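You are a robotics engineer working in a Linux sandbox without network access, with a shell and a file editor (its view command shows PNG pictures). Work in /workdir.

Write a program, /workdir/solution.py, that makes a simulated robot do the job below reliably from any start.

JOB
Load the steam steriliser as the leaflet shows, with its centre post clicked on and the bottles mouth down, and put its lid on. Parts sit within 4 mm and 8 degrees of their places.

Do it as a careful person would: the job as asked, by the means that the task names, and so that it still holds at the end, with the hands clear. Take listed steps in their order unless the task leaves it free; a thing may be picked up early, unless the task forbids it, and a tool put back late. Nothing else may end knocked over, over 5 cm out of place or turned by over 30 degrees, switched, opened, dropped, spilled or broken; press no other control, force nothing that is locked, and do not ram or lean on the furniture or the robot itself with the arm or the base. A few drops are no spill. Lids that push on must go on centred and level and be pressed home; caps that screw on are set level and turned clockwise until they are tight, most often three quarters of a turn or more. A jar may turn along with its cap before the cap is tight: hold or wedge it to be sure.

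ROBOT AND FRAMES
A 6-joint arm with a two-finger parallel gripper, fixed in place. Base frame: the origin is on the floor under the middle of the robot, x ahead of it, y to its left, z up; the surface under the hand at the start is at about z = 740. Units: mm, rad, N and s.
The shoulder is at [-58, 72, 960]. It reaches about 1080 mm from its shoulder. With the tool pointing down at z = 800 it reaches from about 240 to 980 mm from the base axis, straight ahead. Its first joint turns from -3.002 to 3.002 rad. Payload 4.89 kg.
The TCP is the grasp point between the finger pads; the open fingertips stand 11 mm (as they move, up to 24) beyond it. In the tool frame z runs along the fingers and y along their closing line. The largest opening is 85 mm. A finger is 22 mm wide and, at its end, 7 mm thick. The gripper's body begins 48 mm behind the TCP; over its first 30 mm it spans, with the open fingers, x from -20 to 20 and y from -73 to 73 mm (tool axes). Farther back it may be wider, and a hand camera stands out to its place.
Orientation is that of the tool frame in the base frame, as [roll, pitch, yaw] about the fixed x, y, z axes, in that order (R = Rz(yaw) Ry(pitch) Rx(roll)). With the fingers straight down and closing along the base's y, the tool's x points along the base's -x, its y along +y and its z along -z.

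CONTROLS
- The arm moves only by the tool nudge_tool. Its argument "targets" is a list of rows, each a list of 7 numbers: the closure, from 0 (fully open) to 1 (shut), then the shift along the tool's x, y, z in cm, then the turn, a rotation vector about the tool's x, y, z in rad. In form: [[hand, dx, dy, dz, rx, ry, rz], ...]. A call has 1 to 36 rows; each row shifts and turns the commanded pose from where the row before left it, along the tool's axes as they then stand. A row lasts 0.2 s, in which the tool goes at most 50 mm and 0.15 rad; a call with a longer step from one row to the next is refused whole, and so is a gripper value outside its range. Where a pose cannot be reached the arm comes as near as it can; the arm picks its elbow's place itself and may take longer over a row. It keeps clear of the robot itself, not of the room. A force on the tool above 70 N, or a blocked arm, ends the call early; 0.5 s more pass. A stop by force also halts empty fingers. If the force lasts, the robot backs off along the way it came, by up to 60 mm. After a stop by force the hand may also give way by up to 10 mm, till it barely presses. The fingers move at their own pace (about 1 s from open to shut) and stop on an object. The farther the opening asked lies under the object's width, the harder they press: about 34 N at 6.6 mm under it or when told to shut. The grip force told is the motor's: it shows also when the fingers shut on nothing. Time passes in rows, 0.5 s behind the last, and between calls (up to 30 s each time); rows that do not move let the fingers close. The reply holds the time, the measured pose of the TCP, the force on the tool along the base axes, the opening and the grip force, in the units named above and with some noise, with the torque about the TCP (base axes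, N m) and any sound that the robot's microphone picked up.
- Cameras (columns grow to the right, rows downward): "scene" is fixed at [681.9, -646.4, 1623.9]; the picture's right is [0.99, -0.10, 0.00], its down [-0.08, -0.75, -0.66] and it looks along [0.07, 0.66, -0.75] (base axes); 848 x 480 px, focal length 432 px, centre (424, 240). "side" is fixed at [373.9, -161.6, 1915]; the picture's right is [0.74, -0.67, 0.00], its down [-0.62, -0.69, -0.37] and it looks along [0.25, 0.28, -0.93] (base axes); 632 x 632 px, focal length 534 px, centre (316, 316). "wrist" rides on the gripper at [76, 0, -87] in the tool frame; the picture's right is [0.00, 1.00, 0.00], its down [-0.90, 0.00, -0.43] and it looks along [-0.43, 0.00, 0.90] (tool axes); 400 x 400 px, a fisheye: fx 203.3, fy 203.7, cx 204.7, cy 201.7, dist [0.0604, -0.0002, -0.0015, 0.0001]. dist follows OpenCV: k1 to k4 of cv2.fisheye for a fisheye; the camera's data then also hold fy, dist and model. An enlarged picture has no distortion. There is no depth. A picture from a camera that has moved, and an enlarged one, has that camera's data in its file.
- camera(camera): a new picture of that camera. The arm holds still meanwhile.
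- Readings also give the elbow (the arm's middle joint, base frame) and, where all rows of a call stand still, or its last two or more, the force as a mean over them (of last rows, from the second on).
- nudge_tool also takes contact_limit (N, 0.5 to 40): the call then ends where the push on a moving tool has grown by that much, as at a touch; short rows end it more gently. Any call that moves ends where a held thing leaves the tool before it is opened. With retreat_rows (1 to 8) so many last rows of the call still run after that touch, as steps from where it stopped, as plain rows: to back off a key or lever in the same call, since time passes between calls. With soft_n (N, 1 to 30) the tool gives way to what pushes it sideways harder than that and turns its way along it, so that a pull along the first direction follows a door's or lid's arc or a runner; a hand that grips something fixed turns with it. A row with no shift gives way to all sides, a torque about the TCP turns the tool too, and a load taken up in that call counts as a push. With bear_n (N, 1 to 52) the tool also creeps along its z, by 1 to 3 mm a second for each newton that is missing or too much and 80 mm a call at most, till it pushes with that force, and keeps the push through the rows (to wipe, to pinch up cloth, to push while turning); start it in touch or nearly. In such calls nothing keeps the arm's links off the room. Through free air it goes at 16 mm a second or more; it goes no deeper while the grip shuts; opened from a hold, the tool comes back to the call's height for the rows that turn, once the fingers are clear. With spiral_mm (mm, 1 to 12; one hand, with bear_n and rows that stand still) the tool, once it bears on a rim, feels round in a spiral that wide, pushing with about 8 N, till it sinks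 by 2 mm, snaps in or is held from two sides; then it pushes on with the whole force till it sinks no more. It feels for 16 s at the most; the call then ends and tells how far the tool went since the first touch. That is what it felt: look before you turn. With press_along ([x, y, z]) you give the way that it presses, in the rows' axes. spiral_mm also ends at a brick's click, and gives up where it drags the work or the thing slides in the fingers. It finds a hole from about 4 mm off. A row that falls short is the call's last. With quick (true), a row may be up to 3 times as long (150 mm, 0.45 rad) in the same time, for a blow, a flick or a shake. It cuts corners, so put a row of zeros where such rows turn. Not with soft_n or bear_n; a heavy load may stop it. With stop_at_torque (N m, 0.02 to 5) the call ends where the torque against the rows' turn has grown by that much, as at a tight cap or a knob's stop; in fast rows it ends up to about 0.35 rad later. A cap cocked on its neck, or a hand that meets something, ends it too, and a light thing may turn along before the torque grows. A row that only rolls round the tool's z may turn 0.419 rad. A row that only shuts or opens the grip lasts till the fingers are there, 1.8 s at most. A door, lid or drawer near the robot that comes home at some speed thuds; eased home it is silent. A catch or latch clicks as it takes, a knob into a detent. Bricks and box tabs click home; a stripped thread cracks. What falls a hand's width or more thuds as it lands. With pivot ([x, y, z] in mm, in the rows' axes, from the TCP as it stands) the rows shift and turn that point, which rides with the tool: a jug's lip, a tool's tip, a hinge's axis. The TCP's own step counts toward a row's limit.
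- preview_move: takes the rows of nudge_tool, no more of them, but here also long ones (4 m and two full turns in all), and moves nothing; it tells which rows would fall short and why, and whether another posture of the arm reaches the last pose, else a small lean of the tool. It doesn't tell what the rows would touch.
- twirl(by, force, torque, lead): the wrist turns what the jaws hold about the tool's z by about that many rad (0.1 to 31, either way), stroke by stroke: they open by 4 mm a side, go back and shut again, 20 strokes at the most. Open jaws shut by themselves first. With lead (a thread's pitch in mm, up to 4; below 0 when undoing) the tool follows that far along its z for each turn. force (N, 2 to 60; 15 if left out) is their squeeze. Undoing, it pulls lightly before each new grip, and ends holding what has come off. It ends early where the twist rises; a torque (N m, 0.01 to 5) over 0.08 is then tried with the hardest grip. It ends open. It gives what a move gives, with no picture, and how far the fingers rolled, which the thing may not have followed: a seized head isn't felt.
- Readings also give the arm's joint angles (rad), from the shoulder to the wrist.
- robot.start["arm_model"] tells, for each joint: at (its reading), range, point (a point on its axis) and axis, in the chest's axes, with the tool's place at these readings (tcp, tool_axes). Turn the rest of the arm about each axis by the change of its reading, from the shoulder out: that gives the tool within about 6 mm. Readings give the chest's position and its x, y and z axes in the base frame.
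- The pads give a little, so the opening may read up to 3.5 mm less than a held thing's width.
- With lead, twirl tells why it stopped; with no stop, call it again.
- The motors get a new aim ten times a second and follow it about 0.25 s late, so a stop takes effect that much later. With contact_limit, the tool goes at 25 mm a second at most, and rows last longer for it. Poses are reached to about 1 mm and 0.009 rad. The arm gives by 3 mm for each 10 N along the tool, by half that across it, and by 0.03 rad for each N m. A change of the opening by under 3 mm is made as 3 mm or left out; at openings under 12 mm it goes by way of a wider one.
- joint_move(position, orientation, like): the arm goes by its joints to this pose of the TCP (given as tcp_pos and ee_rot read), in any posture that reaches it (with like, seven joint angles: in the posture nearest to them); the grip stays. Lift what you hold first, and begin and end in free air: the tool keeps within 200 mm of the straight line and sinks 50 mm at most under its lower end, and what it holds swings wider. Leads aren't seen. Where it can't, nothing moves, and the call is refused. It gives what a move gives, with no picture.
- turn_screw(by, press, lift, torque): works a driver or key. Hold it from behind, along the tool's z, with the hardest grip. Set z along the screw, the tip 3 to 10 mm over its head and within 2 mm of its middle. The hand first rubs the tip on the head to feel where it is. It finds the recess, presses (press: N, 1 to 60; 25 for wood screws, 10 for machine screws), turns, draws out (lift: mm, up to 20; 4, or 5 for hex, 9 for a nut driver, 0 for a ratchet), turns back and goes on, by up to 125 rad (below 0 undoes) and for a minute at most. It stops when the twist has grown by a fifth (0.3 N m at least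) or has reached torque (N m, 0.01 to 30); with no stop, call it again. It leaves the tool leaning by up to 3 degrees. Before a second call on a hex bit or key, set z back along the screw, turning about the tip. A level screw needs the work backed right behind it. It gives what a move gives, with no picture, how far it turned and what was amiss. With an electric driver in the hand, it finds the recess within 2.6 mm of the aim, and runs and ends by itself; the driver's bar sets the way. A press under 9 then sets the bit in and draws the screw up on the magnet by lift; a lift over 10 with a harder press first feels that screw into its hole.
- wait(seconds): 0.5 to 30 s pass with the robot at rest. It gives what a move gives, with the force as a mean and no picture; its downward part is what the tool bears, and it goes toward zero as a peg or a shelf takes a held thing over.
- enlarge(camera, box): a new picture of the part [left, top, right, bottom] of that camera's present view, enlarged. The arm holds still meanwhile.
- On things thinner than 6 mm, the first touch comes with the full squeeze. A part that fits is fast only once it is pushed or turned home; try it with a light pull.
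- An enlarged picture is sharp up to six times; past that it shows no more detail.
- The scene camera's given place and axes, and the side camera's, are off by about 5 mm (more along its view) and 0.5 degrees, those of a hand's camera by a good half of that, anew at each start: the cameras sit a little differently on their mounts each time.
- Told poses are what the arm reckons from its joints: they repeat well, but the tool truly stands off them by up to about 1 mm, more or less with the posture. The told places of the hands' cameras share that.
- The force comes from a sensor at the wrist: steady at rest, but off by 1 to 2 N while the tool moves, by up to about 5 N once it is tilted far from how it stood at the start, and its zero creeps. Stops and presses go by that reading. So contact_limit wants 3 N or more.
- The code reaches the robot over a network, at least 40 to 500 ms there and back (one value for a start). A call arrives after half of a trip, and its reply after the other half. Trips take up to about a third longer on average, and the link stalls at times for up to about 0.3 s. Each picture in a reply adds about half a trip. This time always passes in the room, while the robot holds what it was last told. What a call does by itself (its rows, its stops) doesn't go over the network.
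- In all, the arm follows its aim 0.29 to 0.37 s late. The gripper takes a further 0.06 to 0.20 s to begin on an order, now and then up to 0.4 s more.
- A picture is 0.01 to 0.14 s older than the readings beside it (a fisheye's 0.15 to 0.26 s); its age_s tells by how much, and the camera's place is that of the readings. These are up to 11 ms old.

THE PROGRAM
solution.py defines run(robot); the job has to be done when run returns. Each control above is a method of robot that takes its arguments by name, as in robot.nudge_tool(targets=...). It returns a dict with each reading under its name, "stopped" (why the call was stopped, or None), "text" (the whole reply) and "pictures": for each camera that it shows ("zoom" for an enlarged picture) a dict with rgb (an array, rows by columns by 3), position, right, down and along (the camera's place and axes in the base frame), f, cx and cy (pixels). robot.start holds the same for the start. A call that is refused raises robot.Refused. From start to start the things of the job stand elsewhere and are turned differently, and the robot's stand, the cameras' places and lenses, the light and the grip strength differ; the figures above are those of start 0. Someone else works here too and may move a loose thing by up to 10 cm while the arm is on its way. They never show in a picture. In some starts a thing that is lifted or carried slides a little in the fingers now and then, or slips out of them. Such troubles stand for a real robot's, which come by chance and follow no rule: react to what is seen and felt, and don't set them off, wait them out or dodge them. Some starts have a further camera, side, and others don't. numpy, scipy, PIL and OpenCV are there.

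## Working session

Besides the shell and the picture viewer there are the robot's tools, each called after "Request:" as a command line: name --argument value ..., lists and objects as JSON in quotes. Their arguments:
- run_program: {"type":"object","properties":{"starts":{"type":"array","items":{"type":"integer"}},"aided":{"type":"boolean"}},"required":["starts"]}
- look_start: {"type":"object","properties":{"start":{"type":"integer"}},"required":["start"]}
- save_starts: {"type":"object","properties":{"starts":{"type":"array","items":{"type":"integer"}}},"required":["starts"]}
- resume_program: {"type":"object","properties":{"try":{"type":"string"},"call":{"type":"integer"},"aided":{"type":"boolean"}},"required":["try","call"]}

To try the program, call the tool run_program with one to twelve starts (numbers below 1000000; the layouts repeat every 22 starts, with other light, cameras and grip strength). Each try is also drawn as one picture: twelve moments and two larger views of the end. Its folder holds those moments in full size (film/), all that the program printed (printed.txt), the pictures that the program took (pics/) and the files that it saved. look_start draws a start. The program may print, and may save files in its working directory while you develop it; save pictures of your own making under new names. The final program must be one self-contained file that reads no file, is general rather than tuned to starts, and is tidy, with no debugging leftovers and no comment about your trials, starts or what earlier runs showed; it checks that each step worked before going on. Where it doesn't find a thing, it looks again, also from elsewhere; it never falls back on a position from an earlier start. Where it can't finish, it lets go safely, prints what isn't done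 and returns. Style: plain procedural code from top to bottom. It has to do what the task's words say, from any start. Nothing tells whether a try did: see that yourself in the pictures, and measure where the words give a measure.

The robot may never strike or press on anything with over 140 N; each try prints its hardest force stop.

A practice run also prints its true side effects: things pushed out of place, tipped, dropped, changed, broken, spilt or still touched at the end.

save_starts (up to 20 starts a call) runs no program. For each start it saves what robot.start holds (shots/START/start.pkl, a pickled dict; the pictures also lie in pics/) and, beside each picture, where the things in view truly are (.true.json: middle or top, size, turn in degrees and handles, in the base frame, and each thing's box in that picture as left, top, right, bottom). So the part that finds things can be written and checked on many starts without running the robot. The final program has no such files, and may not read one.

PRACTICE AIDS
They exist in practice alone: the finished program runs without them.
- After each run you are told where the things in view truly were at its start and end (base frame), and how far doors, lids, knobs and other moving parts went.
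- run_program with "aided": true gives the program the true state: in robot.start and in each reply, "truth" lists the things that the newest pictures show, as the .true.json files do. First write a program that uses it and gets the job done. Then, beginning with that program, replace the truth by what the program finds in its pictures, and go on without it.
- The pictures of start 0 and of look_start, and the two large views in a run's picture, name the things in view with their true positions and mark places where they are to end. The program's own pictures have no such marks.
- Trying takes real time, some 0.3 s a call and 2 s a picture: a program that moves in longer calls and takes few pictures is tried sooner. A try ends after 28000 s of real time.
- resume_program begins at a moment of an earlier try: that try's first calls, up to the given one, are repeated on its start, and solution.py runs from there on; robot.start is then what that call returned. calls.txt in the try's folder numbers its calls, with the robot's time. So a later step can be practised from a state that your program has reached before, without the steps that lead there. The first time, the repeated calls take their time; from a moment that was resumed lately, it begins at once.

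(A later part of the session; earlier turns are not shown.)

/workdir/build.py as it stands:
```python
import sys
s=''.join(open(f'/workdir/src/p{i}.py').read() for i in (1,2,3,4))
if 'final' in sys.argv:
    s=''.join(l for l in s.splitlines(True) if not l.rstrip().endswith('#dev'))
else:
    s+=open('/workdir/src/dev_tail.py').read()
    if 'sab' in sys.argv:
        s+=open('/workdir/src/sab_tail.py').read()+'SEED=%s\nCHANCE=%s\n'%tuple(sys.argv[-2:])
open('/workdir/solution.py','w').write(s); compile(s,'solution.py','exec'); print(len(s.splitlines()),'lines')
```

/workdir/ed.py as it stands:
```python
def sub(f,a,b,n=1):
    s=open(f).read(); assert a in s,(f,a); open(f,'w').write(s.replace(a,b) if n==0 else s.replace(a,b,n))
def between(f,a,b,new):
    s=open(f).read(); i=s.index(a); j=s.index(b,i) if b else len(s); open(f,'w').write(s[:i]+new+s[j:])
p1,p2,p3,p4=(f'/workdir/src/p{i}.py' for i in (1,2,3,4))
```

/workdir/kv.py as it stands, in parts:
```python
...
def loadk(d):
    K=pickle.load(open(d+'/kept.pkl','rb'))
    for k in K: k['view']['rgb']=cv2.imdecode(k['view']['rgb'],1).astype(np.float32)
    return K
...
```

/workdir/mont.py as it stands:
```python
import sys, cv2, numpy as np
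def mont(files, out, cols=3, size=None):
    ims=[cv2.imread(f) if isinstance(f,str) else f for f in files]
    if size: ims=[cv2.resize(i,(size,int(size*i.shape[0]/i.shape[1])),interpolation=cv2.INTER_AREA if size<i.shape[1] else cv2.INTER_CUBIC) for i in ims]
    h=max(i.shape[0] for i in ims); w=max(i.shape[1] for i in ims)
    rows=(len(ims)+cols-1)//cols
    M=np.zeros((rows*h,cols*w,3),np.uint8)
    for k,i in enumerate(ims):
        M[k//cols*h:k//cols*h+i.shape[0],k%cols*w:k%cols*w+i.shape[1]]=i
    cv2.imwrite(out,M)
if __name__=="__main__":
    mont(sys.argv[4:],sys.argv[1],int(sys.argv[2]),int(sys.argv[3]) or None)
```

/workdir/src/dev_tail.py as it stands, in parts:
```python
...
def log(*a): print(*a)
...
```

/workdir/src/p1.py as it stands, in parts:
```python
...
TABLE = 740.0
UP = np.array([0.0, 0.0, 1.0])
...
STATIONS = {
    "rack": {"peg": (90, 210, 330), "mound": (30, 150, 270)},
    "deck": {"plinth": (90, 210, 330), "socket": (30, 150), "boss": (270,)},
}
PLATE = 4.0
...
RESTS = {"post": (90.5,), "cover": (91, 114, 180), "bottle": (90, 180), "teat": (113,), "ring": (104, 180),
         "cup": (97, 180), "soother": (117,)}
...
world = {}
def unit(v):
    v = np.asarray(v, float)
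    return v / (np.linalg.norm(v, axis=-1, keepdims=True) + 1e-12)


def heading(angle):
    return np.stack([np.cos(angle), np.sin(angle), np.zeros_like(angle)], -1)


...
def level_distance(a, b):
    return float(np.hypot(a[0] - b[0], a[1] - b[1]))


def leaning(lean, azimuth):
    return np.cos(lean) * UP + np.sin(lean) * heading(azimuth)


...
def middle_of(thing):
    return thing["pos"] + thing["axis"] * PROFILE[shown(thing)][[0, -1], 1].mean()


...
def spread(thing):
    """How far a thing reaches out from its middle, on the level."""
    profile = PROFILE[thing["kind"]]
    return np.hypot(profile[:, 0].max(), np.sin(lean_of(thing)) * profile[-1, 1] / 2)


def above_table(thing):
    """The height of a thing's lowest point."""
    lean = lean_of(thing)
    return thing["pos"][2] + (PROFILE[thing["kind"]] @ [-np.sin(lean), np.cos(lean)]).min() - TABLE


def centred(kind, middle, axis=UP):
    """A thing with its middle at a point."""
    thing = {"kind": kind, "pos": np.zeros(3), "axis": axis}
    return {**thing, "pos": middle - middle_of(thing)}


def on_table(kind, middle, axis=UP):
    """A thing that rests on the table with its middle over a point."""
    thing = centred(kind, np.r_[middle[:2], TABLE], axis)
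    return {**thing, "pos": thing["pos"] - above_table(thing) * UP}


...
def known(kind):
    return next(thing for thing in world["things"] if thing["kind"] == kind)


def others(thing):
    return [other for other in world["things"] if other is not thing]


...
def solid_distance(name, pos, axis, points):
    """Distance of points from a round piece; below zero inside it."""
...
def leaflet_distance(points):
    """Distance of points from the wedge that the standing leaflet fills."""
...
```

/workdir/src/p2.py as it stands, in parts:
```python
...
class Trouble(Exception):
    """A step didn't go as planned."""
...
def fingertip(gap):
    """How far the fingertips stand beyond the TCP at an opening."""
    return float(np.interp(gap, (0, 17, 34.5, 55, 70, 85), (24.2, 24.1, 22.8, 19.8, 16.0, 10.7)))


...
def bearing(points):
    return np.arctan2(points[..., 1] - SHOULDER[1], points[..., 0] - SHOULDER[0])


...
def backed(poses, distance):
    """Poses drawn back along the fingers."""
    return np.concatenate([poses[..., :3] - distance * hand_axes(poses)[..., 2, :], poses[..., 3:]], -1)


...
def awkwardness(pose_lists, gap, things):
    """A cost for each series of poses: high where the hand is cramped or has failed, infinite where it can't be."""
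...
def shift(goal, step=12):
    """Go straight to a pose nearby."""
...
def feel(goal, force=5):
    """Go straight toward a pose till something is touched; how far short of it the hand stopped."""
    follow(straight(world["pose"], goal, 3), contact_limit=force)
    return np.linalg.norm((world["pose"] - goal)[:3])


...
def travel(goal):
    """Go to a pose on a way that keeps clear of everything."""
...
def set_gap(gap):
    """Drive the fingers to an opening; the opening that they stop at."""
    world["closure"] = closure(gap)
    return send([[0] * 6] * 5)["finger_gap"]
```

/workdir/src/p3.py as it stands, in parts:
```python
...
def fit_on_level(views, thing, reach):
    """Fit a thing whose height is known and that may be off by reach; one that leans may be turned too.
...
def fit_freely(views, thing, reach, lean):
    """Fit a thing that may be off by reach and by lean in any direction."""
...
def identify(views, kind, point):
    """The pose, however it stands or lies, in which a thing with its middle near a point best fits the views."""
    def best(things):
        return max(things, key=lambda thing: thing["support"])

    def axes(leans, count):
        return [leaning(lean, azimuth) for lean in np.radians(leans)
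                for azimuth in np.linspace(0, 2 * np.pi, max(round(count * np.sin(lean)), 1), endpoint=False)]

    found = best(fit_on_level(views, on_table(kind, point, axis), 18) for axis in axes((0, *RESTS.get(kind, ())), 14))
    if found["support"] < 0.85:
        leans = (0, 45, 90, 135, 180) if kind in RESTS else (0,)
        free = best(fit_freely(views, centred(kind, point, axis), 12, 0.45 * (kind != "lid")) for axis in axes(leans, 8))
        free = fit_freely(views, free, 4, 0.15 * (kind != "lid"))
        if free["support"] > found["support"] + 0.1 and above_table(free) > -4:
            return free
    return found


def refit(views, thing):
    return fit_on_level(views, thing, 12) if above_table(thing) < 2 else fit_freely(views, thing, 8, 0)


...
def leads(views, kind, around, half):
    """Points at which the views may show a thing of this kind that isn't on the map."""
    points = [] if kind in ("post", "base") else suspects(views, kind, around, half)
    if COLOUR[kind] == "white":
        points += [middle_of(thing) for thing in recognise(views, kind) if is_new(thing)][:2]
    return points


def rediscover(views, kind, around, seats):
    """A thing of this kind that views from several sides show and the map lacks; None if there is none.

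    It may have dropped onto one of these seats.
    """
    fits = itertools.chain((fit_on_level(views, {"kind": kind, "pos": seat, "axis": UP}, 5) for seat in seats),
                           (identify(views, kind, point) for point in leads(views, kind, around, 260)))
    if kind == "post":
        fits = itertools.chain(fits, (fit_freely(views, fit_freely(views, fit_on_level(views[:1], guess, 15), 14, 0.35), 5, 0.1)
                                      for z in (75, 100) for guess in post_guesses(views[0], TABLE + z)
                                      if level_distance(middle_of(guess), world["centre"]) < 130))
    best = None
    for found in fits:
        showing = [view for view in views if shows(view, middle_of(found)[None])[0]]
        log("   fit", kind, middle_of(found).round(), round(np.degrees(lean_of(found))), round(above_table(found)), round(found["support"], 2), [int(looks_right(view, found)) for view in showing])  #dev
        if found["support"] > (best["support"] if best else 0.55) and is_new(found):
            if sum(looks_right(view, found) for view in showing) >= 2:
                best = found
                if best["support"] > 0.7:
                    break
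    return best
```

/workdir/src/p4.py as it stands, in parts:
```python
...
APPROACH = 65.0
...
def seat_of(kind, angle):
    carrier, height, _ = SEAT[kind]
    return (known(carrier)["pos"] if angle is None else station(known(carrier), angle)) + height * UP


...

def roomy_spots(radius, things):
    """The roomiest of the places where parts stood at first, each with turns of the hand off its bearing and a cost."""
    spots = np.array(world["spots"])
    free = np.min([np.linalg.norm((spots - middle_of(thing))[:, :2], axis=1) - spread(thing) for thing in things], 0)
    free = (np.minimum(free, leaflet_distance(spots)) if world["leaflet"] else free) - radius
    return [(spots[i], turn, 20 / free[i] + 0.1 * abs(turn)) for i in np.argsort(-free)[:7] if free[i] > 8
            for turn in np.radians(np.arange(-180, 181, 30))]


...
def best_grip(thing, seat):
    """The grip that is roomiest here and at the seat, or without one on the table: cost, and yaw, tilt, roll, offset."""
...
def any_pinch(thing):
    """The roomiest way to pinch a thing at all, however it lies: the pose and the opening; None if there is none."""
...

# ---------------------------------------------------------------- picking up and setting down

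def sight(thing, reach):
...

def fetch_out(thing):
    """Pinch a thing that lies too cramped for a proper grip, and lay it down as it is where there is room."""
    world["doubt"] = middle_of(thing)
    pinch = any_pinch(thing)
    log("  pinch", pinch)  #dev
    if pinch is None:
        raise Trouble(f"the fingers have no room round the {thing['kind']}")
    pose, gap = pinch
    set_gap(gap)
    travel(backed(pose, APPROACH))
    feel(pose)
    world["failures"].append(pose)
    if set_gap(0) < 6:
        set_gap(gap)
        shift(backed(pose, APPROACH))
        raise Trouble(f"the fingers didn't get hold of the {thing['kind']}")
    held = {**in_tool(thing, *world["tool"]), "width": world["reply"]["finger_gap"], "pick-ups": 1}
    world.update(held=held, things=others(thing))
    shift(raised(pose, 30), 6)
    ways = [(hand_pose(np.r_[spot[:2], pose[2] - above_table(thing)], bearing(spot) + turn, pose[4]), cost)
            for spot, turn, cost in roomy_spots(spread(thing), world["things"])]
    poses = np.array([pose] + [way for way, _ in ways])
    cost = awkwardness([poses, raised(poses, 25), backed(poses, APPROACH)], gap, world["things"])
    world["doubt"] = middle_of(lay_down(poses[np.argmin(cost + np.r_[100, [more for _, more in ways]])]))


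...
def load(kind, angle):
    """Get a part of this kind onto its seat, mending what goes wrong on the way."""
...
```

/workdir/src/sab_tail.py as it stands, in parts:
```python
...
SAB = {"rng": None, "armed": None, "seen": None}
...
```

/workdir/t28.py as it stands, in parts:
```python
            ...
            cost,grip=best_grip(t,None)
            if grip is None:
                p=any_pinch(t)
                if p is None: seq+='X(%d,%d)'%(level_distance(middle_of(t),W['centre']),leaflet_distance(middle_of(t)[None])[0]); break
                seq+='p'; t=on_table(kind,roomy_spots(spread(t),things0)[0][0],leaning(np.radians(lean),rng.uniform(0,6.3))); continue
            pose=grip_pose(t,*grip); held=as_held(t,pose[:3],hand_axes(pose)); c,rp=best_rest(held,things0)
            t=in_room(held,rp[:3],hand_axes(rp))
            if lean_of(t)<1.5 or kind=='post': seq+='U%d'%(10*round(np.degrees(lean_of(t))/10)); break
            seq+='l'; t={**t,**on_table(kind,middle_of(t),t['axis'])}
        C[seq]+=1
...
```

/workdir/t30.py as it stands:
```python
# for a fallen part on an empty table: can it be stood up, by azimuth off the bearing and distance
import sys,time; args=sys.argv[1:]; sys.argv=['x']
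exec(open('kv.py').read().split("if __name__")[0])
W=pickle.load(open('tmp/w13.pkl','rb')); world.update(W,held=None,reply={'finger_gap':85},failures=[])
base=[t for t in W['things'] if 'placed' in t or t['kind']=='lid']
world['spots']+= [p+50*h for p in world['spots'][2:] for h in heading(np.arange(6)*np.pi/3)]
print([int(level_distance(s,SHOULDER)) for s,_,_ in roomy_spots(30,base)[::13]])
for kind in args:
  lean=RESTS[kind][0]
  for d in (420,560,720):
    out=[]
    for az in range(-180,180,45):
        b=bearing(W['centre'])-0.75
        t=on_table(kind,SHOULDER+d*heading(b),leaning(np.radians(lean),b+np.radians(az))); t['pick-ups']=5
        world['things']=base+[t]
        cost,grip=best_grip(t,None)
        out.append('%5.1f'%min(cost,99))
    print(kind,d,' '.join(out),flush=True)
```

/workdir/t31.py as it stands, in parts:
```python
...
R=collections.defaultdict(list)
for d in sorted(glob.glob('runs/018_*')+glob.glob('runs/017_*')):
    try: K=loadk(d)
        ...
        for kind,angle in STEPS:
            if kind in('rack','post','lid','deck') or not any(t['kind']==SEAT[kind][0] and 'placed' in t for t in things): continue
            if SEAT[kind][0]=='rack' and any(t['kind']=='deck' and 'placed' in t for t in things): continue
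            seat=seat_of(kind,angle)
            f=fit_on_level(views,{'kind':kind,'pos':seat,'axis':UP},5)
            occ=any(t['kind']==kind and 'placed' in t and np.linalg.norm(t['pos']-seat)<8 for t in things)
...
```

View /workdir/tmp/s.png

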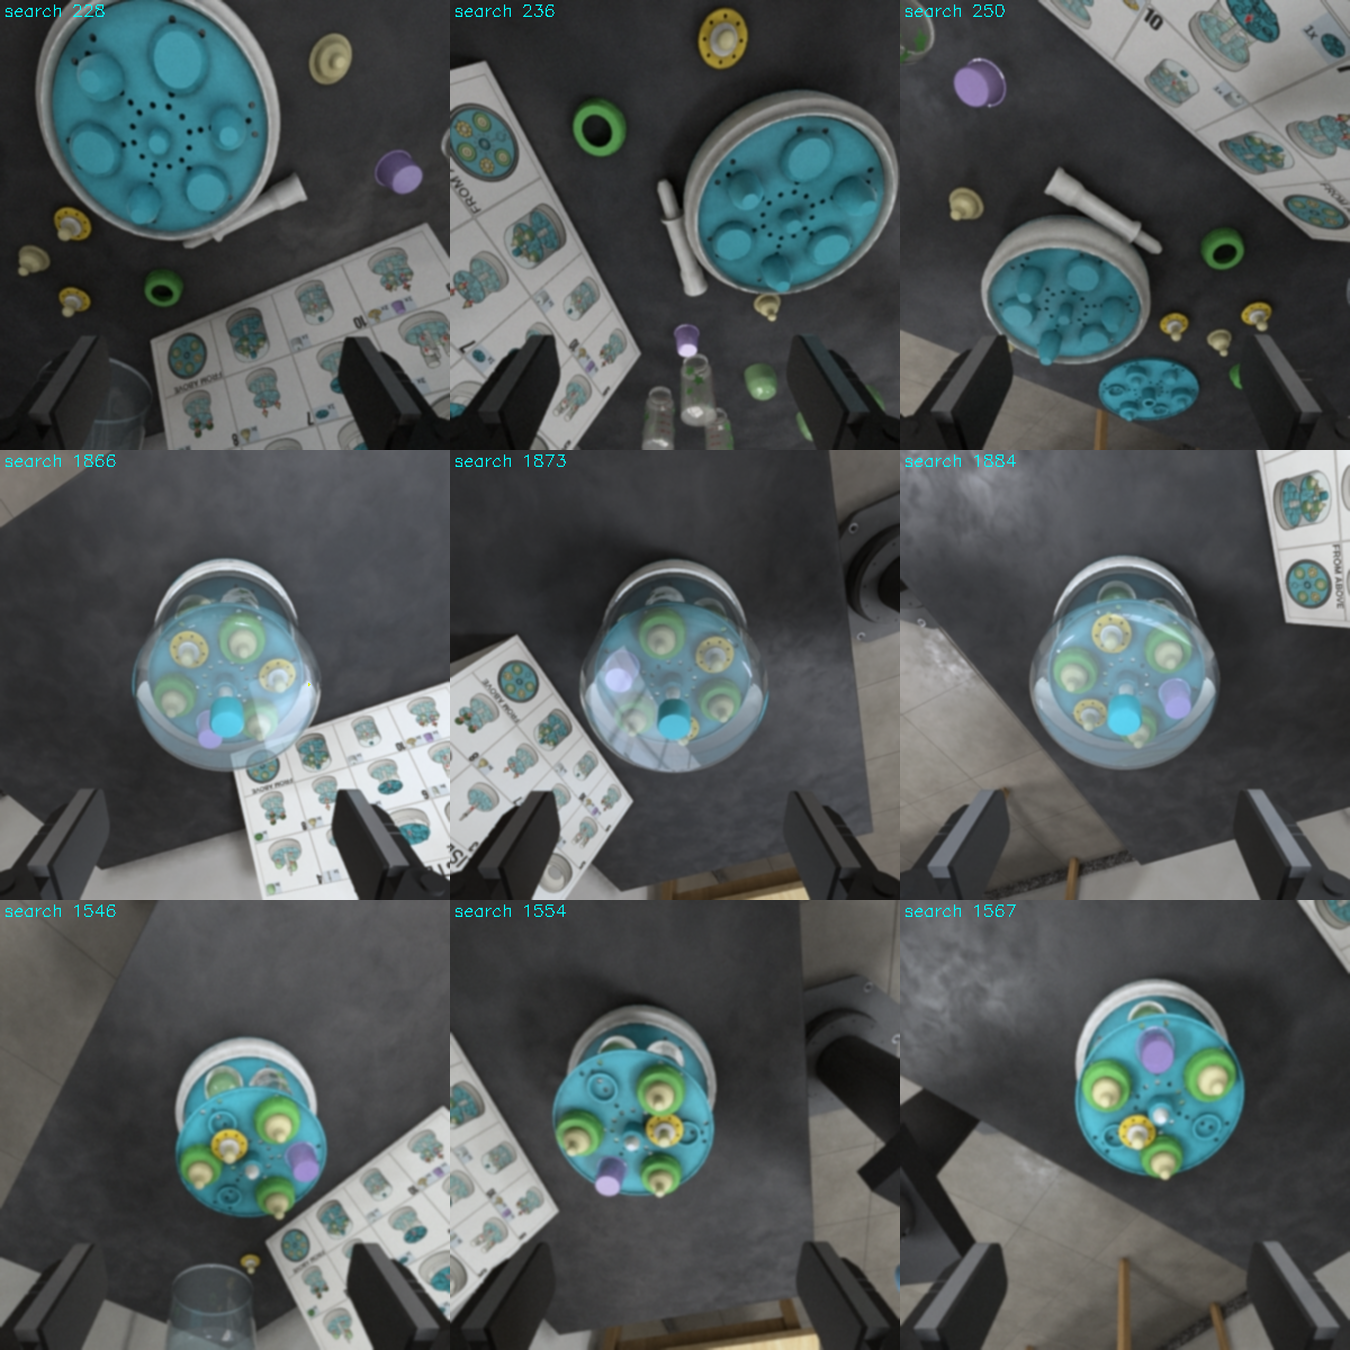

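```bash
cd /workdir; cat t26.py; grep -E "carrier|^(deck|teat|ring|cup|soother|lid|bottle|post|cover) |LOST|spiral" runs/019_start2/log.txt | cut -c1-110 | sed 's/np.float64//; s/array//' | tr '\n' ' ' | sed -E 's/ (deck|teat|ring|cup|soother|lid|bottle|post|cover) ([0-9]+|None) /\n\1 \2 /g' | cut -c1-220; grep -h "sight lid" runs/019*/log.txt runs/017*/log.txt | awk '{print $(NF-1)}' | tr '\n' ' '
python3 - <<'E'
import sys; sys.argv=['x']
exec(open('kv.py').read().split("if __name__")[0])
K=loadk('runs/019_start2')
for k in K:
    if k['truth'] and k['tag'] in('sight','carrier'):
        T={t['name']:t['yaw'] for t in k['truth']}
        print(round(k['t']),k['step'][0][:3],T.get('bottle rack'),T.get('teat deck'),end=' | ')
K=loadk('runs/019_start13'); S=[k for k in K if k['tag']=='search' and k['step'][0]=='lid'][:3]
world['things']=S[0]['things']; V=[k['view'] for k in S]
g={'kind':'lid','pos':seat_of('lid',None),'axis':UP}
f=fit_on_level(V,g,5); print(f['pos'],f['support'])
for v in V:
    h=fit_on_level([v],g,5); print(h['pos'],h['support'],v['f']/np.linalg.norm(middle_of(g)-v['eye']))
h=fit_freely(V,g,8,0); print(h['pos'],h['support'])
E
```

```text
import sys,glob; args=sys.argv[1:]; sys.argv=['x']
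exec(open('kv.py').read().split("if __name__")[0])
for s in args:
    print(); print(s,end=': '); last={}
    for k in loadk('runs/'+s):
        T={x['name'].split()[-1]:x['yaw'] for x in k['truth'] if x['name'].split()[-1] in STATIONS}
        if T.get('deck')!=last.get('deck') and 'deck' in T: print(f"[{k['t']:.0f} {k['tag']}:{(k['thing'] or {}).get('kind')} {T.get('rack')} {T['deck']}]",end=''); last=T
post None direct 0.1 [-0.52 -0.75  0.    0.  ] 252.1 LOST post [566. 401. 827.] 77 47.6 0.0
post None direct 1.9 [ 0.36 -0.3  -0.2  19.  ] 307.1   carrier (([ 2.6, -1.5,  0. ]), (0.001), 12)
cover 30 direct 0.6 [1.28 0.15 0.   0.  ] 367.2   carrier (([-1.9, -0.2,  0. ]), (0.0), 8)
cover 150 direct 0.5 [0.74 0.15 0.   0.  ] 412.6   carrier (([1.4, 0.5, 0. ]), (-0.001), 8)
cover 270 direct 0.5 [1.22 0.15 0.   0.  ] 486.6
cover 270 direct 0.5 [1.31 0.15 0.   0.  ] 528.5   carrier (([-1.3,  1.2,  0. ]), (0.001), 8)
bottle 90 direct 0.2 [1.05 0.   0.   0.  ] 581.8   carrier (([ 0.6, -1.4,  0. ]), (-0.006), 14)
bottle 210 direct 0.2 [0.87 0.   0.   0.  ] 627.4 LOST bottle [584. 617. 816.] 76 78.8 0.0
bottle 210 direct 0.2 [0.87 0.   0.   0.  ] 674.0   carrier (([-0.3,  2. ,  0. ]), (-0.0), 11)
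bottle 330 direct 0.2 [0.76 0.   0.   0.  ] 723.5 LOST bottle [702. 175. 960.] 220 78.5 0.0
deck None direct 0.1 [-0.04  0.    0.    0.  ] 776.6
teat 90 direct 0.0 [0.33 0.   0.   0.  ] 819.6   carrier (([ 0.5, -1.3,  0. ]), (0.0), 26)
teat 210 direct 0.0 [0.46 0.   0.   0.  ] 880.6   carrier (([-0.2,  1.4,  0. ]), (0.008), 15)
teat 330 direct 0.0 [0.09 0.   0.   0.  ] 948.2   carrier (([-1.1, -1.3,  0. ]), (-0.014), 21)
ring 90 direct 0.0 [-0.25  0.    0.    0.  ] 1014.2 LOST ring [820.  86. 786.] 46 78.5 0.0
ring 90 direct 0.0 [0.06 0.   0.   0.  ] 1069.4   carrier (([ 1., -0.,  0.]), (0.011), 23)
ring 210 direct 0.1 [0.48 0.   0.   0.  ] 1114.3   carrier (([-0.1,  1.4,  0. ]), (-0.0), 12)
ring 330 direct 1.2 [-0.02  0.3   0.    0.  ] 1154.0 LOST ring [840. 111. 825.] 85 77.5 0.1
ring 330 direct 0.1 [0.12 0.   0.   0.  ] 1206.9   carrier (([-1.1, -0.6,  0. ]), (0.002), 12)
cup 270 direct 0.9 [0.01 0.3  0.   0.  ] 1250.5   carrier (([0.8, 1. , 0. ]), (0.007), 6)
soother 30 direct 0.6 [-0.24 -0.15  0.    0.  ] 1288.8   carrier (([-0.5, -1.6,  0. ]), (-0.005), 14)
soother 150 direct 0.9 [0.52 0.15 0.   0.  ] 1326.1   carrier (([1.2, 0.5, 0. ]), (0.006), 10)
lid None direct 4.7 [0.13 1.05 0.   0.  ] 1362.4 LOST lid [697. 232. 988.] 248 58.5 0.0 
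0.98 0.97 0.94 0.99 0.78 0.78 0.99 0.73 0.83 0.84 1.0 0.86 1.0 0.74 0.98 0.99 0.81 0.88 0.78 0.75 1.0 0.95 0.99 0.76 1.0 0.78 0.68 0.92 0.88 0.72 1.0 0.82 0.85 0.99 214 rac -136.0 -126.0 | 223 rac -136.0 -126.0 | 252 rac -176.0 -126.0 | 261 pos -176.0 -126.0 | 327 pos -176.0 -126.0 | 347 pos -176.0 -126.0 | 377 cov -176.0 -126.0 | 402 cov -176.0 -126.0 | 413 cov -176.0 -126.0 | 423 cov -176.0 -126.0 | 445 cov -176.0 -126.0 | 454 cov -176.0 -126.0 | 501 cov -176.0 -126.0 | 548 cov -176.0 -126.0 | 572 cov -176.0 -126.0 | 582 cov -176.0 -126.0 | 591 bot -176.0 -126.0 | 615 bot -176.0 -126.0 | 627 bot -176.0 -126.0 | 635 bot -176.0 -126.0 | 689 bot -176.0 -126.0 | 712 bot -176.0 -126.0 | 724 bot -176.0 -126.0 | 731 bot -176.0 -126.0 | 788 dec -176.0 -126.0 | 820 dec -176.0 -56.0 | 828 tea -176.0 -56.0 | 847 tea -176.0 -56.0 | 856 tea -176.0 -56.0 | 893 tea -176.0 -56.0 | 911 tea -176.0 -56.0 | 920 tea -176.0 -56.0 | 961 tea -176.0 -56.0 | 979 tea -176.0 -56.0 | 988 tea -176.0 -56.0 | 1025 rin -176.0 -56.0 | 1082 rin -176.0 -56.0 | 1102 rin -176.0 -56.0 | 1114 rin -176.0 -56.0 | 1122 rin -176.0 -56.0 | 1142 rin -176.0 -56.0 | 1154 rin -176.0 -56.0 | 1164 rin -176.0 -56.0 | 1219 rin -176.0 -56.0 | 1238 rin -176.0 -56.0 | 1250 rin -176.0 -55.0 | 1260 cup -176.0 -55.0 | 1279 cup -176.0 -55.0 | 1289 cup -176.0 -55.0 | 1297 soo -176.0 -55.0 | 1316 soo -176.0 -55.0 | 1326 soo -176.0 -55.0 | 1333 soo -176.0 -55.0 | 1353 soo -176.0 -55.0 | 1362 soo -176.0 -55.0 | 1371 lid -176.0 -55.0 | [690.89893549 231.5309397  792.        ] 0.4913194444444444
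[690.8187867  231.56414346 792.        ] 0.9895833333333334 0.8798908418086633
[689.80940828 228.21441558 792.        ] 0.9536082474226805 0.8844322997902836
[693.93809454 229.76667345 792.        ] 0.9114583333333334 0.8804369091934244
[691.07075351 231.69581937 791.67154149] 0.4947916666666667
```

```bash
cd /workdir; cp -r src src_bak3; python3 - <<'E'
from ed import *
between(p3,'''    found = best(fit_on_level(views, on_table(kind, point, axis), 18)''','''def refit(views''','''    floor = max([0] + [above_table(tray) + PLATE for tray in world["things"]
                       if tray["kind"] in STATIONS and kind in RESTS and level_distance(tray["pos"], point) < 90])
    found = best(fit_on_level(views, resting(kind, point, axis, floor), 18) for axis in axes((0, *RESTS.get(kind, ())), 14))
    if found["support"] < 0.85:
        leans = (0, 45, 90, 135, 180) if kind in RESTS else (0,)
        free = [fit_freely(views, centred(kind, point, axis), 12, 0.45 * (kind != "lid")) for axis in axes(leans, 8)]
        free = best([found] + [thing for thing in free if above_table(thing) > floor - 7])
        free = fit_freely(views, free, 4, 0.15 * (kind != "lid"))
        if free["support"] > found["support"] + 0.1 and above_table(free) > floor - 4:
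            return free
    return found


''')
sub(p1,'''def on_table(kind, middle, axis=UP):
    """A thing that rests on the table with its middle over a point."""
    thing = centred(kind, np.r_[middle[:2], TABLE], axis)
    return {**thing, "pos": thing["pos"] - above_table(thing) * UP}''','''def resting(kind, middle, axis=UP, floor=0.0):
    """A thing that rests on the table, or on a floor so far above it, with its middle over a point."""
    thing = centred(kind, np.r_[middle[:2], TABLE], axis)
    return {**thing, "pos": thing["pos"] + (floor - above_table(thing)) * UP}''')
for f in (p3,p4): sub(f,'on_table(','resting(',0)
sub(p3,'''    fits = itertools.chain((fit_on_level(views, {"kind": kind, "pos": seat, "axis": UP}, 5) for seat in seats),
                           (identify(views, kind, point) for point in leads(views, kind, around, 260)))
''','''    fits = itertools.chain((fit_on_seat(views, kind, seat) for seat in seats),
                           (identify(views, kind, point) for point in leads(views, kind, around, 260)))
''')
sub(p3,'''def refit(views''','''def fit_on_seat(views, kind, seat):
    """A thing standing on a seat, as well as it fits in the second best of the views."""
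    fits = [fit_on_level([view], {"kind": kind, "pos": seat, "axis": UP}, 4) for view in views]
    return {**sorted(fits, key=lambda fit: fit["support"])[-2], "pos": np.median([fit["pos"] for fit in fits], 0)}


def refit(views''')
sub(p4,'''def roomy_spots(radius, things):
    """The roomiest of the places where parts stood at first, each with turns of the hand off its bearing and a cost."""
    spots = np.array(world["spots"])
    free = np.min([np.linalg.norm((spots - middle_of(thing))[:, :2], axis=1) - spread(thing) for thing in things], 0)
    free = (np.minimum(free, leaflet_distance(spots)) if world["leaflet"] else free) - radius
''','''def room_at(spots, things):
    """How far spots on the table are from the leaflet and these things."""
    free = np.min([np.linalg.norm((spots - middle_of(thing))[:, :2], axis=1) - spread(thing) for thing in things], 0)
    return np.minimum(free, leaflet_distance(spots)) if world["leaflet"] else free


def roomy_spots(radius, things):
    """The roomiest of the places where parts stood at first, each with turns of the hand off its bearing and a cost."""
    spots = np.array(world["spots"])
    free = room_at(spots, things) - radius
''')
sub(p4,'''# ---------------------------------------------------------------- picking up and setting down
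''','''def best_shove(thing):
    """Where shut fingers start and end to push a thing along the table into the open; None if they can't."""
    middle, rest = middle_of(thing), others(thing)
    around = bearing(middle) + np.radians(np.arange(-180, 180, 10))
    angle, back, turn, tilt = np.array(list(itertools.product(
        around, (40, 55, 70, 100), np.arange(-2, 3) * np.pi / 2, (0, -0.4, 0.4)))).T
    step = np.c_[heading(angle), np.zeros((len(angle), 3))]
    starts = np.c_[np.tile(np.r_[middle[:2], TABLE + 10], (len(angle), 1)), angle + turn, tilt, 0 * tilt]
    starts = backed(starts - back[:, None] * step, fingertip(0))
    ends = starts + 70 * step
    gains = np.array([room_at(middle + way * step[:, :3], rest) for way in (20, 40, 60)]) - room_at(middle[None], rest)
    cost = awkwardness([starts, backed(starts, 30), backed(starts, APPROACH)], 0, world["things"])
    cost += awkwardness([(starts + ends) / 2, ends], 0, rest)
    cost += back / 30 + np.abs(tilt) - gains[-1] / 10 + np.clip(-gains, 0, None).sum(0) / 2
    return (starts[cost.argmin()], ends[cost.argmin()]) if np.isfinite(cost.min()) and above_table(thing) < 10 else None


# ---------------------------------------------------------------- picking up and setting down
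''')
sub(p4,'''def fetch_out(thing):
    """Pinch a thing that lies too cramped for a proper grip, and lay it down as it is where there is room."""
    world["doubt"] = middle_of(thing)
    pinch = any_pinch(thing)
    log("  pinch", pinch)  #dev
    if pinch is None:
        raise Trouble(f"the fingers have no room round the {thing['kind']}")
    pose, gap = pinch
    set_gap(gap)
''','''def shove(thing):
    """Push a thing that lies too cramped for any grip a little way into the open."""
    way = best_shove(thing)
    log("  shove", way and np.round(way, 2).tolist())  #dev
    if way is None:
        raise Trouble(f"the fingers have no room round the {thing['kind']}")
    start, end = way
    set_gap(0)
    travel(backed(start, APPROACH))
    world["failures"].append(start)
    if feel(start) < 3:
        feel(end, 8)
        shift(start)
    shift(backed(start, APPROACH))


def fetch_out(thing, pose, gap):
    """Pinch a thing that lies too cramped for a proper grip, and lay it down as it is where there is room."""
    log("  pinch", pose.round(2), gap)  #dev
    set_gap(gap)
''')
sub(p4,'''    if grip is None:
        fetch_out(thing)
        return
''','''    if grip is None:
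        world["doubt"], pinch = middle_of(thing), any_pinch(thing)
        if pinch:
            fetch_out(thing, *pinch)
        else:
            shove(thing)
        return
''')
E
sed -i 's/on_table(/resting(/g' t28.py t29.py t30.py; python3 build.py
cat > t32.py <<'E'
# long things lying against the base: grip, pinch or shove
import sys,glob,time,collections; args=sys.argv[1:]; sys.argv=['x']
exec(open('kv.py').read().split("if __name__")[0])
W=pickle.load(open('tmp/w13.pkl','rb')); world.update(W,held=None,reply={'finger_gap':85},failures=[])
base=[t for t in W['things'] if 'placed' in t or t['kind']=='lid']
world['spots']+= [p+50*h for p in world['spots'][2:] for h in heading(np.arange(6)*np.pi/3)]
rng=np.random.default_rng(0)
for kind,r in (('post',13),('bottle',27)):
    things0=[t for t in base if t['kind'] in ('base','rack','lid')+(('post','cover') if kind=='bottle' else ())]
    for a in np.arange(0,6.3,0.8):
        t=resting(kind,W['centre']+(109+r)*heading(a),leaning(np.pi/2,a+np.pi/2*rng.choice([-1,1]))); seq=''; t0=time.time()
        for step in range(5):
            world['things']=things0+[t]
            cost,grip=best_grip(t,None)
            if grip is not None: seq+='G%.0f'%cost; break
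            if any_pinch(t): seq+='P'; break
            w=best_shove(t)
            if w is None: seq+='X'; break
            d=unit((w[1]-w[0])[:3]); tips=backed(w[0],-fingertip(0))[:3]
            gap=solid_distance(kind,t['pos'],t['axis'],tips+5*UP+np.arange(0,71)[:,None]*d); hit=np.argmax(gap<9) if (gap<9).any() else 70
            seq+='s(%d° %dmm)'%(np.degrees(np.arccos(abs(d@t['axis']))),70-hit); t={**t,'pos':t['pos']+(70-hit)*d}
        print(kind,round(a,1),seq,'%.0fs'%(time.time()-t0),flush=True)
E
timeout 500 python3 t32.py
```

```text
1830 lines
post 0.0 s(13° 57mm)G1 3s
post 0.8 s(7° 52mm)G2 3s
post 1.6 s(7° 53mm)G2 3s
post 2.4 s(7° 53mm)G2 3s
post 3.2 s(9° 49mm)G2 4s
post 4.0 s(5° 55mm)G2 3s
post 4.8 s(5° 55mm)G2 3s
post 5.6 s(9° 50mm)G2 3s
bottle 0.0 s(23° 36mm)G3 5s
bottle 0.8 s(28° 35mm)G2 4s
bottle 1.6 s(18° 35mm)G2 4s
bottle 2.4 s(26° 28mm)G1 3s
bottle 3.2 s(19° 33mm)G1 3s
bottle 4.0 s(26° 29mm)G1 3s
bottle 4.8 s(26° 28mm)G2 2s
bottle 5.6 s(19° 33mm)G2 3s
```

```bash
cd /workdir; sed -i "s/f=fit_on_level(views,{'kind':kind,'pos':seat,'axis':UP},5)/f=fit_on_seat(views,kind,seat)/; s/if kind in('rack','post','lid','deck') or not/if not/; s/if SEAT\[kind\]\[0\]=='rack' and any/if (SEAT[kind][0]=='rack' or kind=='rack') and any/; s#glob.glob('runs/017_\*')#glob.glob('runs/019_*')#" t31.py; timeout 570 python3 t31.py
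```

```text
('bottle', 'empty') 111 [(0.27, 0), (0.27, 0), (0.27, 0), (0.27, 1), (0.28, 0), (0.28, 0)]
('bottle', 'placed') 20 [(0.0, 0), (0.0, 0), (0.0, 1), (0.05, 0), (0.07, 0), (0.15, 0), (0.18, 2), (0.29, 3)]
('bottle', 'truth') 7 [(0.0, 0), (0.74, 3), (0.8, 3), (0.82, 3), (0.83, 3), (0.85, 3), (0.92, 3)]
('cover', 'empty') 58 [(0.46, 0), (0.46, 0), (0.47, 0), (0.48, 0), (0.48, 0), (0.55, 0)]
('cover', 'placed') 64 [(0.0, 0), (0.0, 1), (0.0, 3), (0.19, 0), (0.31, 2), (0.38, 3), (0.4, 0), (0.42, 0)]
('cover', 'truth') 16 [(0.71, 3), (0.74, 3), (0.87, 3), (0.91, 3), (0.92, 3), (0.92, 3), (0.93, 3), (0.93, 3)]
('cup', 'empty') 31 [(0.36, 0), (0.36, 0), (0.36, 0), (0.36, 0), (0.38, 0), (0.39, 0)]
('cup', 'placed') 1 [(0.0, 2)]
('deck', 'empty') 45 [(0.16, 3), (0.18, 3), (0.2, 0), (0.2, 3), (0.23, 3), (0.25, 0)]
('deck', 'truth') 1 [(0.94, 3)]
('lid', 'empty') 78 [(0.25, 0), (0.26, 3), (0.28, 3), (0.28, 3), (0.31, 3), (0.35, 3)]
('post', 'empty') 12 [(0.07, 0), (0.07, 0), (0.1, 0), (0.12, 0), (0.12, 0), (0.93, 1)]
('post', 'placed') 34 [(0.0, 0), (0.0, 0), (0.17, 0), (0.35, 1), (0.41, 1), (0.73, 0), (0.76, 2), (0.79, 2)]
('rack', 'placed') 46 [(0.16, 1), (0.24, 3), (0.25, 3), (0.33, 3), (0.39, 3), (0.41, 1), (0.41, 2), (0.44, 3)]
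('ring', 'empty') 90 [(0.11, 0), (0.13, 0), (0.13, 0), (0.14, 0), (0.15, 0), (0.16, 0)]
('ring', 'placed') 6 [(0.0, 0), (0.0, 0), (0.0, 1), (0.0, 2), (0.86, 3), (0.93, 2)]
('soother', 'empty') 63 [(0.59, 0), (0.6, 0), (0.6, 0), (0.6, 0), (0.61, 0), (0.63, 0)]
('soother', 'placed') 1 [(0.0, 0)]
('teat', 'empty') 38 [(0.07, 0), (0.12, 0), (0.13, 0), (0.15, 0), (0.2, 0), (1.0, 3)]
('teat', 'placed') 31 [(0.0, 0), (0.0, 1), (0.0, 1), (0.0, 1), (0.0, 2), (0.39, 2), (0.87, 3), (0.98, 3)]
('teat', 'truth') 27 [(0.51, 3), (0.97, 3), (0.97, 3), (0.99, 3), (0.99, 3), (0.99, 3), (1.0, 3), (1.0, 3)]
```

```bash
cd /workdir; awk '/rack None/{f=1} f{print} /mended in/{exit}' runs/019_start0/log.txt | cut -c1-130; grep -c "isn't where" runs/01[3-9]*/log.txt | grep -v ':0' | tr '\n' ' '; grep -h "isn't where" runs/01[3-9]*/log.txt | sort | uniq -c
```

```text
rack None direct 0.0 [0.9 0.  0.  0. ] 192.1
  truth-err rack [-0.4  0.2  0. ] [187.0, 187.0, 46.0]
  gripped rack True 18.0 33.7 [ 0.5  0.3 -0.1]
SABOTAGE rack 4 22
LOST rack [424. 254. 822.] 82 43.9 0.1
the rack slipped out of the fingers; trying again
   fit rack [406. 256. 742.] 0 0 0.97 [1, 1, 1]
found rack [406. 256. 742.] 0 0
  truth-err rack [-0.8  0.   0. ] [187.0, 187.0, 46.0]
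  sight base [-0.3  0.2  0. ] 1.0 1.0
  truth-err base [-1.6  1.1  0. ] [216.0, 216.0, 64.0]
rack None direct 0.0 [0.9 0.  0.  0. ] 259.1
  truth-err rack [-0.4 -0.2  0. ] [187.0, 187.0, 46.0]
  gripped rack True 18.0 33.6 [ 0.1  0.4 -0.3]
  short [-0.18 -0.65 -0.3  -0.    0.   -0.  ]
  placed rack -0.3 [-0.9 -0.4  0. ]
  truth-err rack [-0.5  0.7  0. ] [187.0, 187.0, 46.0]
The rack mended in 158
runs/013_start14/log.txt:1 runs/014_start11/log.txt:1 runs/014_start13/log.txt:3 runs/014_start18/log.txt:1 runs/014_start2/log.txt:2 runs/017_start18/log.txt:1 runs/018_start10/log.txt:3 runs/018_start13/log.txt:1 runs/018_start3/log.txt:1 runs/018_start4/log.txt:2 runs/019_start0/log.txt:2 runs/019_start10/log.txt:1 runs/019_start2/log.txt:1 runs/019_start5/log.txt:1       1 the base isn't where it was; trying again
      5 the bottle isn't where it was; trying again
      9 the cover isn't where it was; trying again
      1 the lid isn't where it was; trying again
      1 the post isn't where it was; trying again
      1 the rack isn't where it was; trying again
      2 the ring isn't where it was; trying again
      1 the teat isn't where it was; trying again
```

```bash
cd /workdir; head -22 runs/019_start0/log.txt | cut -c1-130; python3 - <<'E'
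import sys,glob; sys.argv=['x']
exec(open('kv.py').read().split("if __name__")[0])
# when did things move without being handled? (truth in kept pictures)
for d in sorted(glob.glob('runs/01[3-9]*')):
    try: K=pickle.load(open(d+'/kept.pkl','rb'))
    except Exception: continue
    last=None
    for k in K:
        b=[t for t in (k['truth'] or []) if t['name']=='steriliser base']
        if b:
            c=np.array(b[0]['centre'])
            if last is not None and np.linalg.norm(c-last[0])>4: print(d,'base moved',(c-last[0]).round(),last[1],k['t'],k['tag'])
            last=(c,k['t'])
E
```

```text
missing [] (array([833.65530099, 289.6340473 , 740.        ]), array([0.68143725, 0.73187655, 0.        ]))
calibration [ -0.0051  -0.0048   0.0039  -1.8705  -0.8233   2.0159 404.2245 256.2327   0.4638] [0.13 0.4 ] [27, 28, 26, 28, 30]
  sight base [ 2.2 -2.8  0. ] 0.13 1.0
the base isn't where it was; trying again
   refit base [-9.1 -3.2  0. ] 0.16 1.0
   fit base [620. 191. 765.] 0 0 0.95 [1, 1, 1]
found base [620. 191. 765.] 0 0
  truth-err base [-0.9  1.5  0. ] [216.0, 216.0, 64.0]
  sight base [-0.4 -0.5  0. ] 1.0 1.0
  truth-err base [-1.2  1.   0. ] [216.0, 216.0, 64.0]
rack None direct 0.0 [0.9 0.  0.  0. ] 192.1
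  truth-err rack [-0.4  0.2  0. ] [187.0, 187.0, 46.0]
  gripped rack True 18.0 33.7 [ 0.5  0.3 -0.1]
SABOTAGE rack 4 22
LOST rack [424. 254. 822.] 82 43.9 0.1
the rack slipped out of the fingers; trying again
   fit rack [406. 256. 742.] 0 0 0.97 [1, 1, 1]
found rack [406. 256. 742.] 0 0
  truth-err rack [-0.8  0.   0. ] [187.0, 187.0, 46.0]
  sight base [-0.3  0.2  0. ] 1.0 1.0
  truth-err base [-1.6  1.1  0. ] [216.0, 216.0, 64.0]
rack None direct 0.0 [0.9 0.  0.  0. ] 259.1
runs/019_start0 base moved [-8. 55.  0.] 131.7 138.8 tray
```

```bash
cd /workdir; echo carrier None: $(cat runs/01[3-9]*/log.txt | grep -c "carrier None") of $(cat runs/01[3-9]*/log.txt | grep -c "carrier "); grep -h -A3 "carrier None" runs/01[3-9]*/log.txt | grep -E "sight|placed" | awk '{print $2}' | sort | uniq -c; grep -h "placed" runs/01[3-9]*/log.txt | awk '$3>4 || $3<-2.5 {printf "%s %s, ", $2, $3}'; echo; grep -h "carrier (" runs/01[3-9]*/log.txt | sed 's/.*, \([0-9]*\))$/\1/' | sort -n | uniq -c | head -5; grep -h -B1 -A1 spiral runs/01[3-9]*/log.txt | cut -c1-110
```

```text
carrier None: 10 of 497
      2 bottle
      8 cup
      8 soother
rack 5.1, cover 5.9, bottle 7.2, teat 7.7, teat 7.9, teat 7.4, cover 5.6, teat 9.4, teat 7.9, teat 7.0, cover 5.0, teat 8.0, teat 7.7, teat 7.3, cover 6.2, cover -3.3, cover -3.2, teat 7.7, teat 7.7, teat 7.2, ring 10.4, ring 7.1, ring 7.3, ring 7.2, ring 8.0, ring 6.3, ring 6.8, ring 6.7, ring 7.9, ring 7.8, ring 7.3, ring 7.9, cover 5.8, teat 7.1, teat 7.5, teat 7.4, cover 6.0, cover 5.3, cover -3.5, cover -2.9, teat 7.6, teat 7.6, teat 7.8, cover 5.4, teat 7.5, teat 7.4, teat 7.6, soother 17.9, cover 5.6, teat 7.6, teat 7.7, teat 7.3, cover 5.8, cover 5.6, cover 5.9, teat 5.9, teat 6.4, teat 6.5, deck 4.3, teat 7.4, teat -2.6, teat 5.7, cover 5.9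, cover 6.0, cover 6.3, teat 5.9, teat 5.9, teat 6.8, cover 5.5, cover 5.3, teat 5.8, teat 5.5, teat 6.0, cover 6.3, teat 6.8, teat 6.7, teat 6.4, teat 6.4, teat 6.1, teat 6.9, teat 6.3, teat 5.7, teat 5.7, lid 8.3, cover 5.9, teat 6.0, teat 5.9, teat 5.8, lid 6.0, teat 5.9, teat 5.6, teat 6.3, teat 6.4, teat 5.9, teat 6.2, cover 5.1, teat 6.4, teat 5.3, teat 5.7, cover 5.5, teat 5.8, teat 5.3, cover 6.1, cover 6.2, teat 5.9, teat 6.5, teat 5.8, soother 11.0, cover 6.4, cover 6.2, teat 6.3, teat 6.0, teat 6.0, teat 6.1, teat 6.2, cover 5.9, teat 5.5, teat 7.2, teat 6.5, teat 5.6, teat 4.9, teat 6.2, cover 5.6, cover 5.8, teat 6.7, teat 6.5, teat 6.3, teat 5.0, soother 7.6, soother 10.6, cover 6.1, teat 5.6, teat 6.8, teat 5.9, cover 5.8, cover 6.1, teat 5.7, teat 6.4, teat 5.9, cover 5.9, cover 6.4, teat 6.4, teat 6.1, teat 6.2, ring -4.0, cover 5.9, teat 5.7, teat 4.9, teat 6.3, lid 15.4, 
      3 5
     12 6
      8 7
     94 8
     22 9
  NOTE 208.7 the tool went since the first touch: [-0.7, -3.5, -23.7]; stopped in row 3: it sank and bears aga
  spiral stopped in row 3: it sank and bears again, or is held from two sides; the commanded pose is now the m
  short [-1.03 -3.27  1.    0.    0.    0.  ]
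--
  NOTE 732.1 the tool went since the first touch: [-5.8, -2.9, -0.7]
  spiral None [1.2, -2.9, 7.9]
  short [-5.81 -3.24 -2.58  0.01 -0.    0.02]
--
  NOTE 1200.3 the tool went since the first touch: [2.8, 3.7, 2.4]
  spiral None [1.8, -2.5, 4.0]
  short [ 2.91  4.49  8.33  0.02  0.   -0.01]
--
  NOTE 246.9 the tool went since the first touch: [-0.9, -0.5, -0.8]
  spiral None [-3.4, -6.6, 3.0]
  short [-1.58 -1.84  0.57  0.04  0.02 -0.  ]
--
  NOTE 3732.6 the tool went since the first touch: [0.8, -6.1, -6.1]
  spiral None [-2.3, 9.0, 8.3]
  short [ 1.33 -6.34 11.   -0.02  0.    0.  ]
--
  NOTE 517.9 the tool went since the first touch: [-0.1, 1.1, -10.7]; stopped in row 3: it sank and bears agai
  spiral stopped in row 3: it sank and bears again, or is held from two sides; the commanded pose is now the m
  short [ 0.24  1.91 -0.2   0.    0.    0.  ]
--
  NOTE 557.5 the tool went since the first touch: [-1.1, 2.7, -22.7]; stopped in row 3: it sank and bears agai
  spiral stopped in row 3: it sank and bears again, or is held from two sides; the commanded pose is now the m
  short [-2.02  2.88 -0.17  0.    0.01  0.02]
--
  NOTE 1796.2 the tool went since the first touch: [-1.3, -2.3, -1.9]
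  spiral None [0.9, 1.9, 7.5]
  short [-1.38 -1.9  10.6  -0.    0.01 -0.  ]
--
  NOTE 485.7 the tool went since the first touch: [3.4, 1.2, -24.1]; stopped in row 3: it sank and bears again
  spiral stopped in row 3: it sank and bears again, or is held from two sides; the commanded pose is now the m
  short [ 2.71  0.68  2.85  0.   -0.04  0.  ]
--
  NOTE 1826.4 the tool went since the first touch: [2.2, -3.1, 0.7]
  spiral None [-3.0, 2.4, 0.4]
  short [ 2.18 -4.36 16.54  0.01 -0.    0.01]
```

```bash
cd /workdir; for d in runs/017* runs/018* runs/019*; do echo -n "$(basename $d): "; grep -h "placed" $d/log.txt | awk '{printf "%s%.0f ", substr($2,1,1), $3}'; echo; done | sed 's/-0 /0 /g'; grep -h -B7 -A12 "placed lid 15.4" runs/019*/log.txt | cut -c1-120
```

```text
017_start13: r0 c6 c6 c6 b0 b0 b0 d0 t6 t6 t6 r-2 r0 r-1 c-1 s-1 
017_start15: r0 c0 c0 c0 b0 b0 b0 d4 t7 t-3 t-2 t6 r-1 r-1 r-1 c-1 s-1 s-1 l3 
017_start17: r0 c6 c6 c6 b0 b0 b0 d0 t6 t6 t7 r-1 r-2 r-1 c-1 s-1 s-1 l0 
017_start18: r0 c6 c0 c5 b0 b0 b0 d0 t6 t6 t6 r-1 r-1 r-2 c-1 s-1 s-1 l3 
017_start19: r0 c0 c6 c0 b0 b0 b0 d0 t7 t7 t6 r-1 r-2 r-2 c2 s-1 s0 l0 
017_start20: r0 c0 c0 c0 b0 b0 b0 d0 t6 t6 t7 r-1 r-1 r-1 c-1 s-1 s-1 l1 
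017_start21: r0 c0 c0 c0 b0 b3 b0 d0 t6 t6 t6 r-2 r-1 r-1 c-1 s-1 s-1 l8 
017_start7: r0 c-1 c0 c6 b0 b2 b0 d0 t6 t6 t6 r-2 r-2 r-1 c-1 s-1 s-1 l6 
017_start8: r0 c0 c-1 c0 b0 b0 b0 d0 t6 t6 t6 r-2 r-1 r-1 c-1 s-1 s-1 l1 
017_start9: r0 c0 c0 c0 b0 b0 b0 d0 t6 t6 t6 r-2 r-2 r-2 c-1 s-1 s-1 l0 
018_start0: r0 c-1 c0 c5 b0 b0 b0 d0 t6 t5 t6 r-1 r-2 
018_start1: r3 c0 c6 c-1 
018_start10: r0 c0 c0 c0 b0 b0 b0 d0 t6 t5 r-2 r-2 r-1 c-1 s-1 s-1 l0 
018_start13: r0 c6 c6 c0 b-1 d0 t6 t6 t6 r-2 r-1 r-1 c-1 s-1 s11 l0 
018_start3: r0 c6 c6 c0 b0 b0 b0 d0 t6 t6 t6 r-1 r-1 r-2 c0 s-1 s-1 l1 
018_start4: r0 c0 c0 c0 b0 b0 d0 t6 t6 r-2 r-1 r-1 c-1 s-1 s-1 l0 
019_start0: r0 c-2 c6 c-1 b0 b0 d0 t6 t7 t6 r-2 r-1 r-2 c-1 s-1 s-1 l0 
019_start1: r0 
019_start10: r0 c0 c0 c0 b0 b0 b0 d0 t6 t5 t6 r-1 r-2 r-2 c-1 s-1 s-1 l0 
019_start13: r0 c-1 c6 c6 b0 b0 b0 d2 d2 t7 t6 t6 t5 r-1 r-2 r-1 c-1 s8 s11 
019_start2: r0 c0 c6 c-1 b0 b0 d0 t6 t7 t6 r-1 r-2 r-1 c-1 s-1 s-1 
019_start4: r0 c6 c6 c-1 b0 b0 b0 d0 t6 t6 t6 r-2 r-1 r-1 c-1 s-1 s-1 l1 
019_start5: r0 c6 c3 c6 b0 b0 b0 d0 t6 t6 t6 r-2 r-4 r-2 l1 
019_start6: r0 c0 c6 c0 b0 b0 b0 d0 t6 t5 t6 r-2 r-1 r-1 c-1 s-1 s-1 l15 
   press -0.5 7.9
   press -0.8 11.2
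   press -0.9 14.5
   press -1.5 19.5
   press -2.2 22.6
miss [ 3.263 -0.323 -3.039 -0.001 -0.001 -0.009]
  sight lid [-0.5  0.5  0.4] 0.98 1.0
  placed lid 15.4 [-1.  -2.   0.4]
  truth-err lid [-0.9  0.8  0.9] [208.0, 208.0, 211.0]
   refit lid [ 2.  -1.2 -0.2] 0.75 1.0
The steriliser is loaded and its lid is on.
cpu 149 t 1883.3
```

```bash
cd /workdir; cat >> src/sab_tail.py <<'E'
_inspect_base = inspect_base
def inspect_base():
    _inspect_base()
    if CHANCE.get("base") and "base" not in SAB:
        rng = np.random.default_rng(int(world["centre"][0] * 7) + SEED); SAB["base"] = rng.uniform(20, 100) * heading(rng.uniform(0, 6.3))
        known("base")["pos"] = world["centre"] = known("base")["pos"] + SAB["base"]; print("SABOTAGE base", SAB["base"].round())
E
python3 build.py sab 1 "dict(cover=.2,bottle=.35,teat=.2,ring=.2,cup=.3,soother=.3,post=.6,deck=.5,lid=.5,rack=.3,base=1)"
```

```text
1869 lines
```

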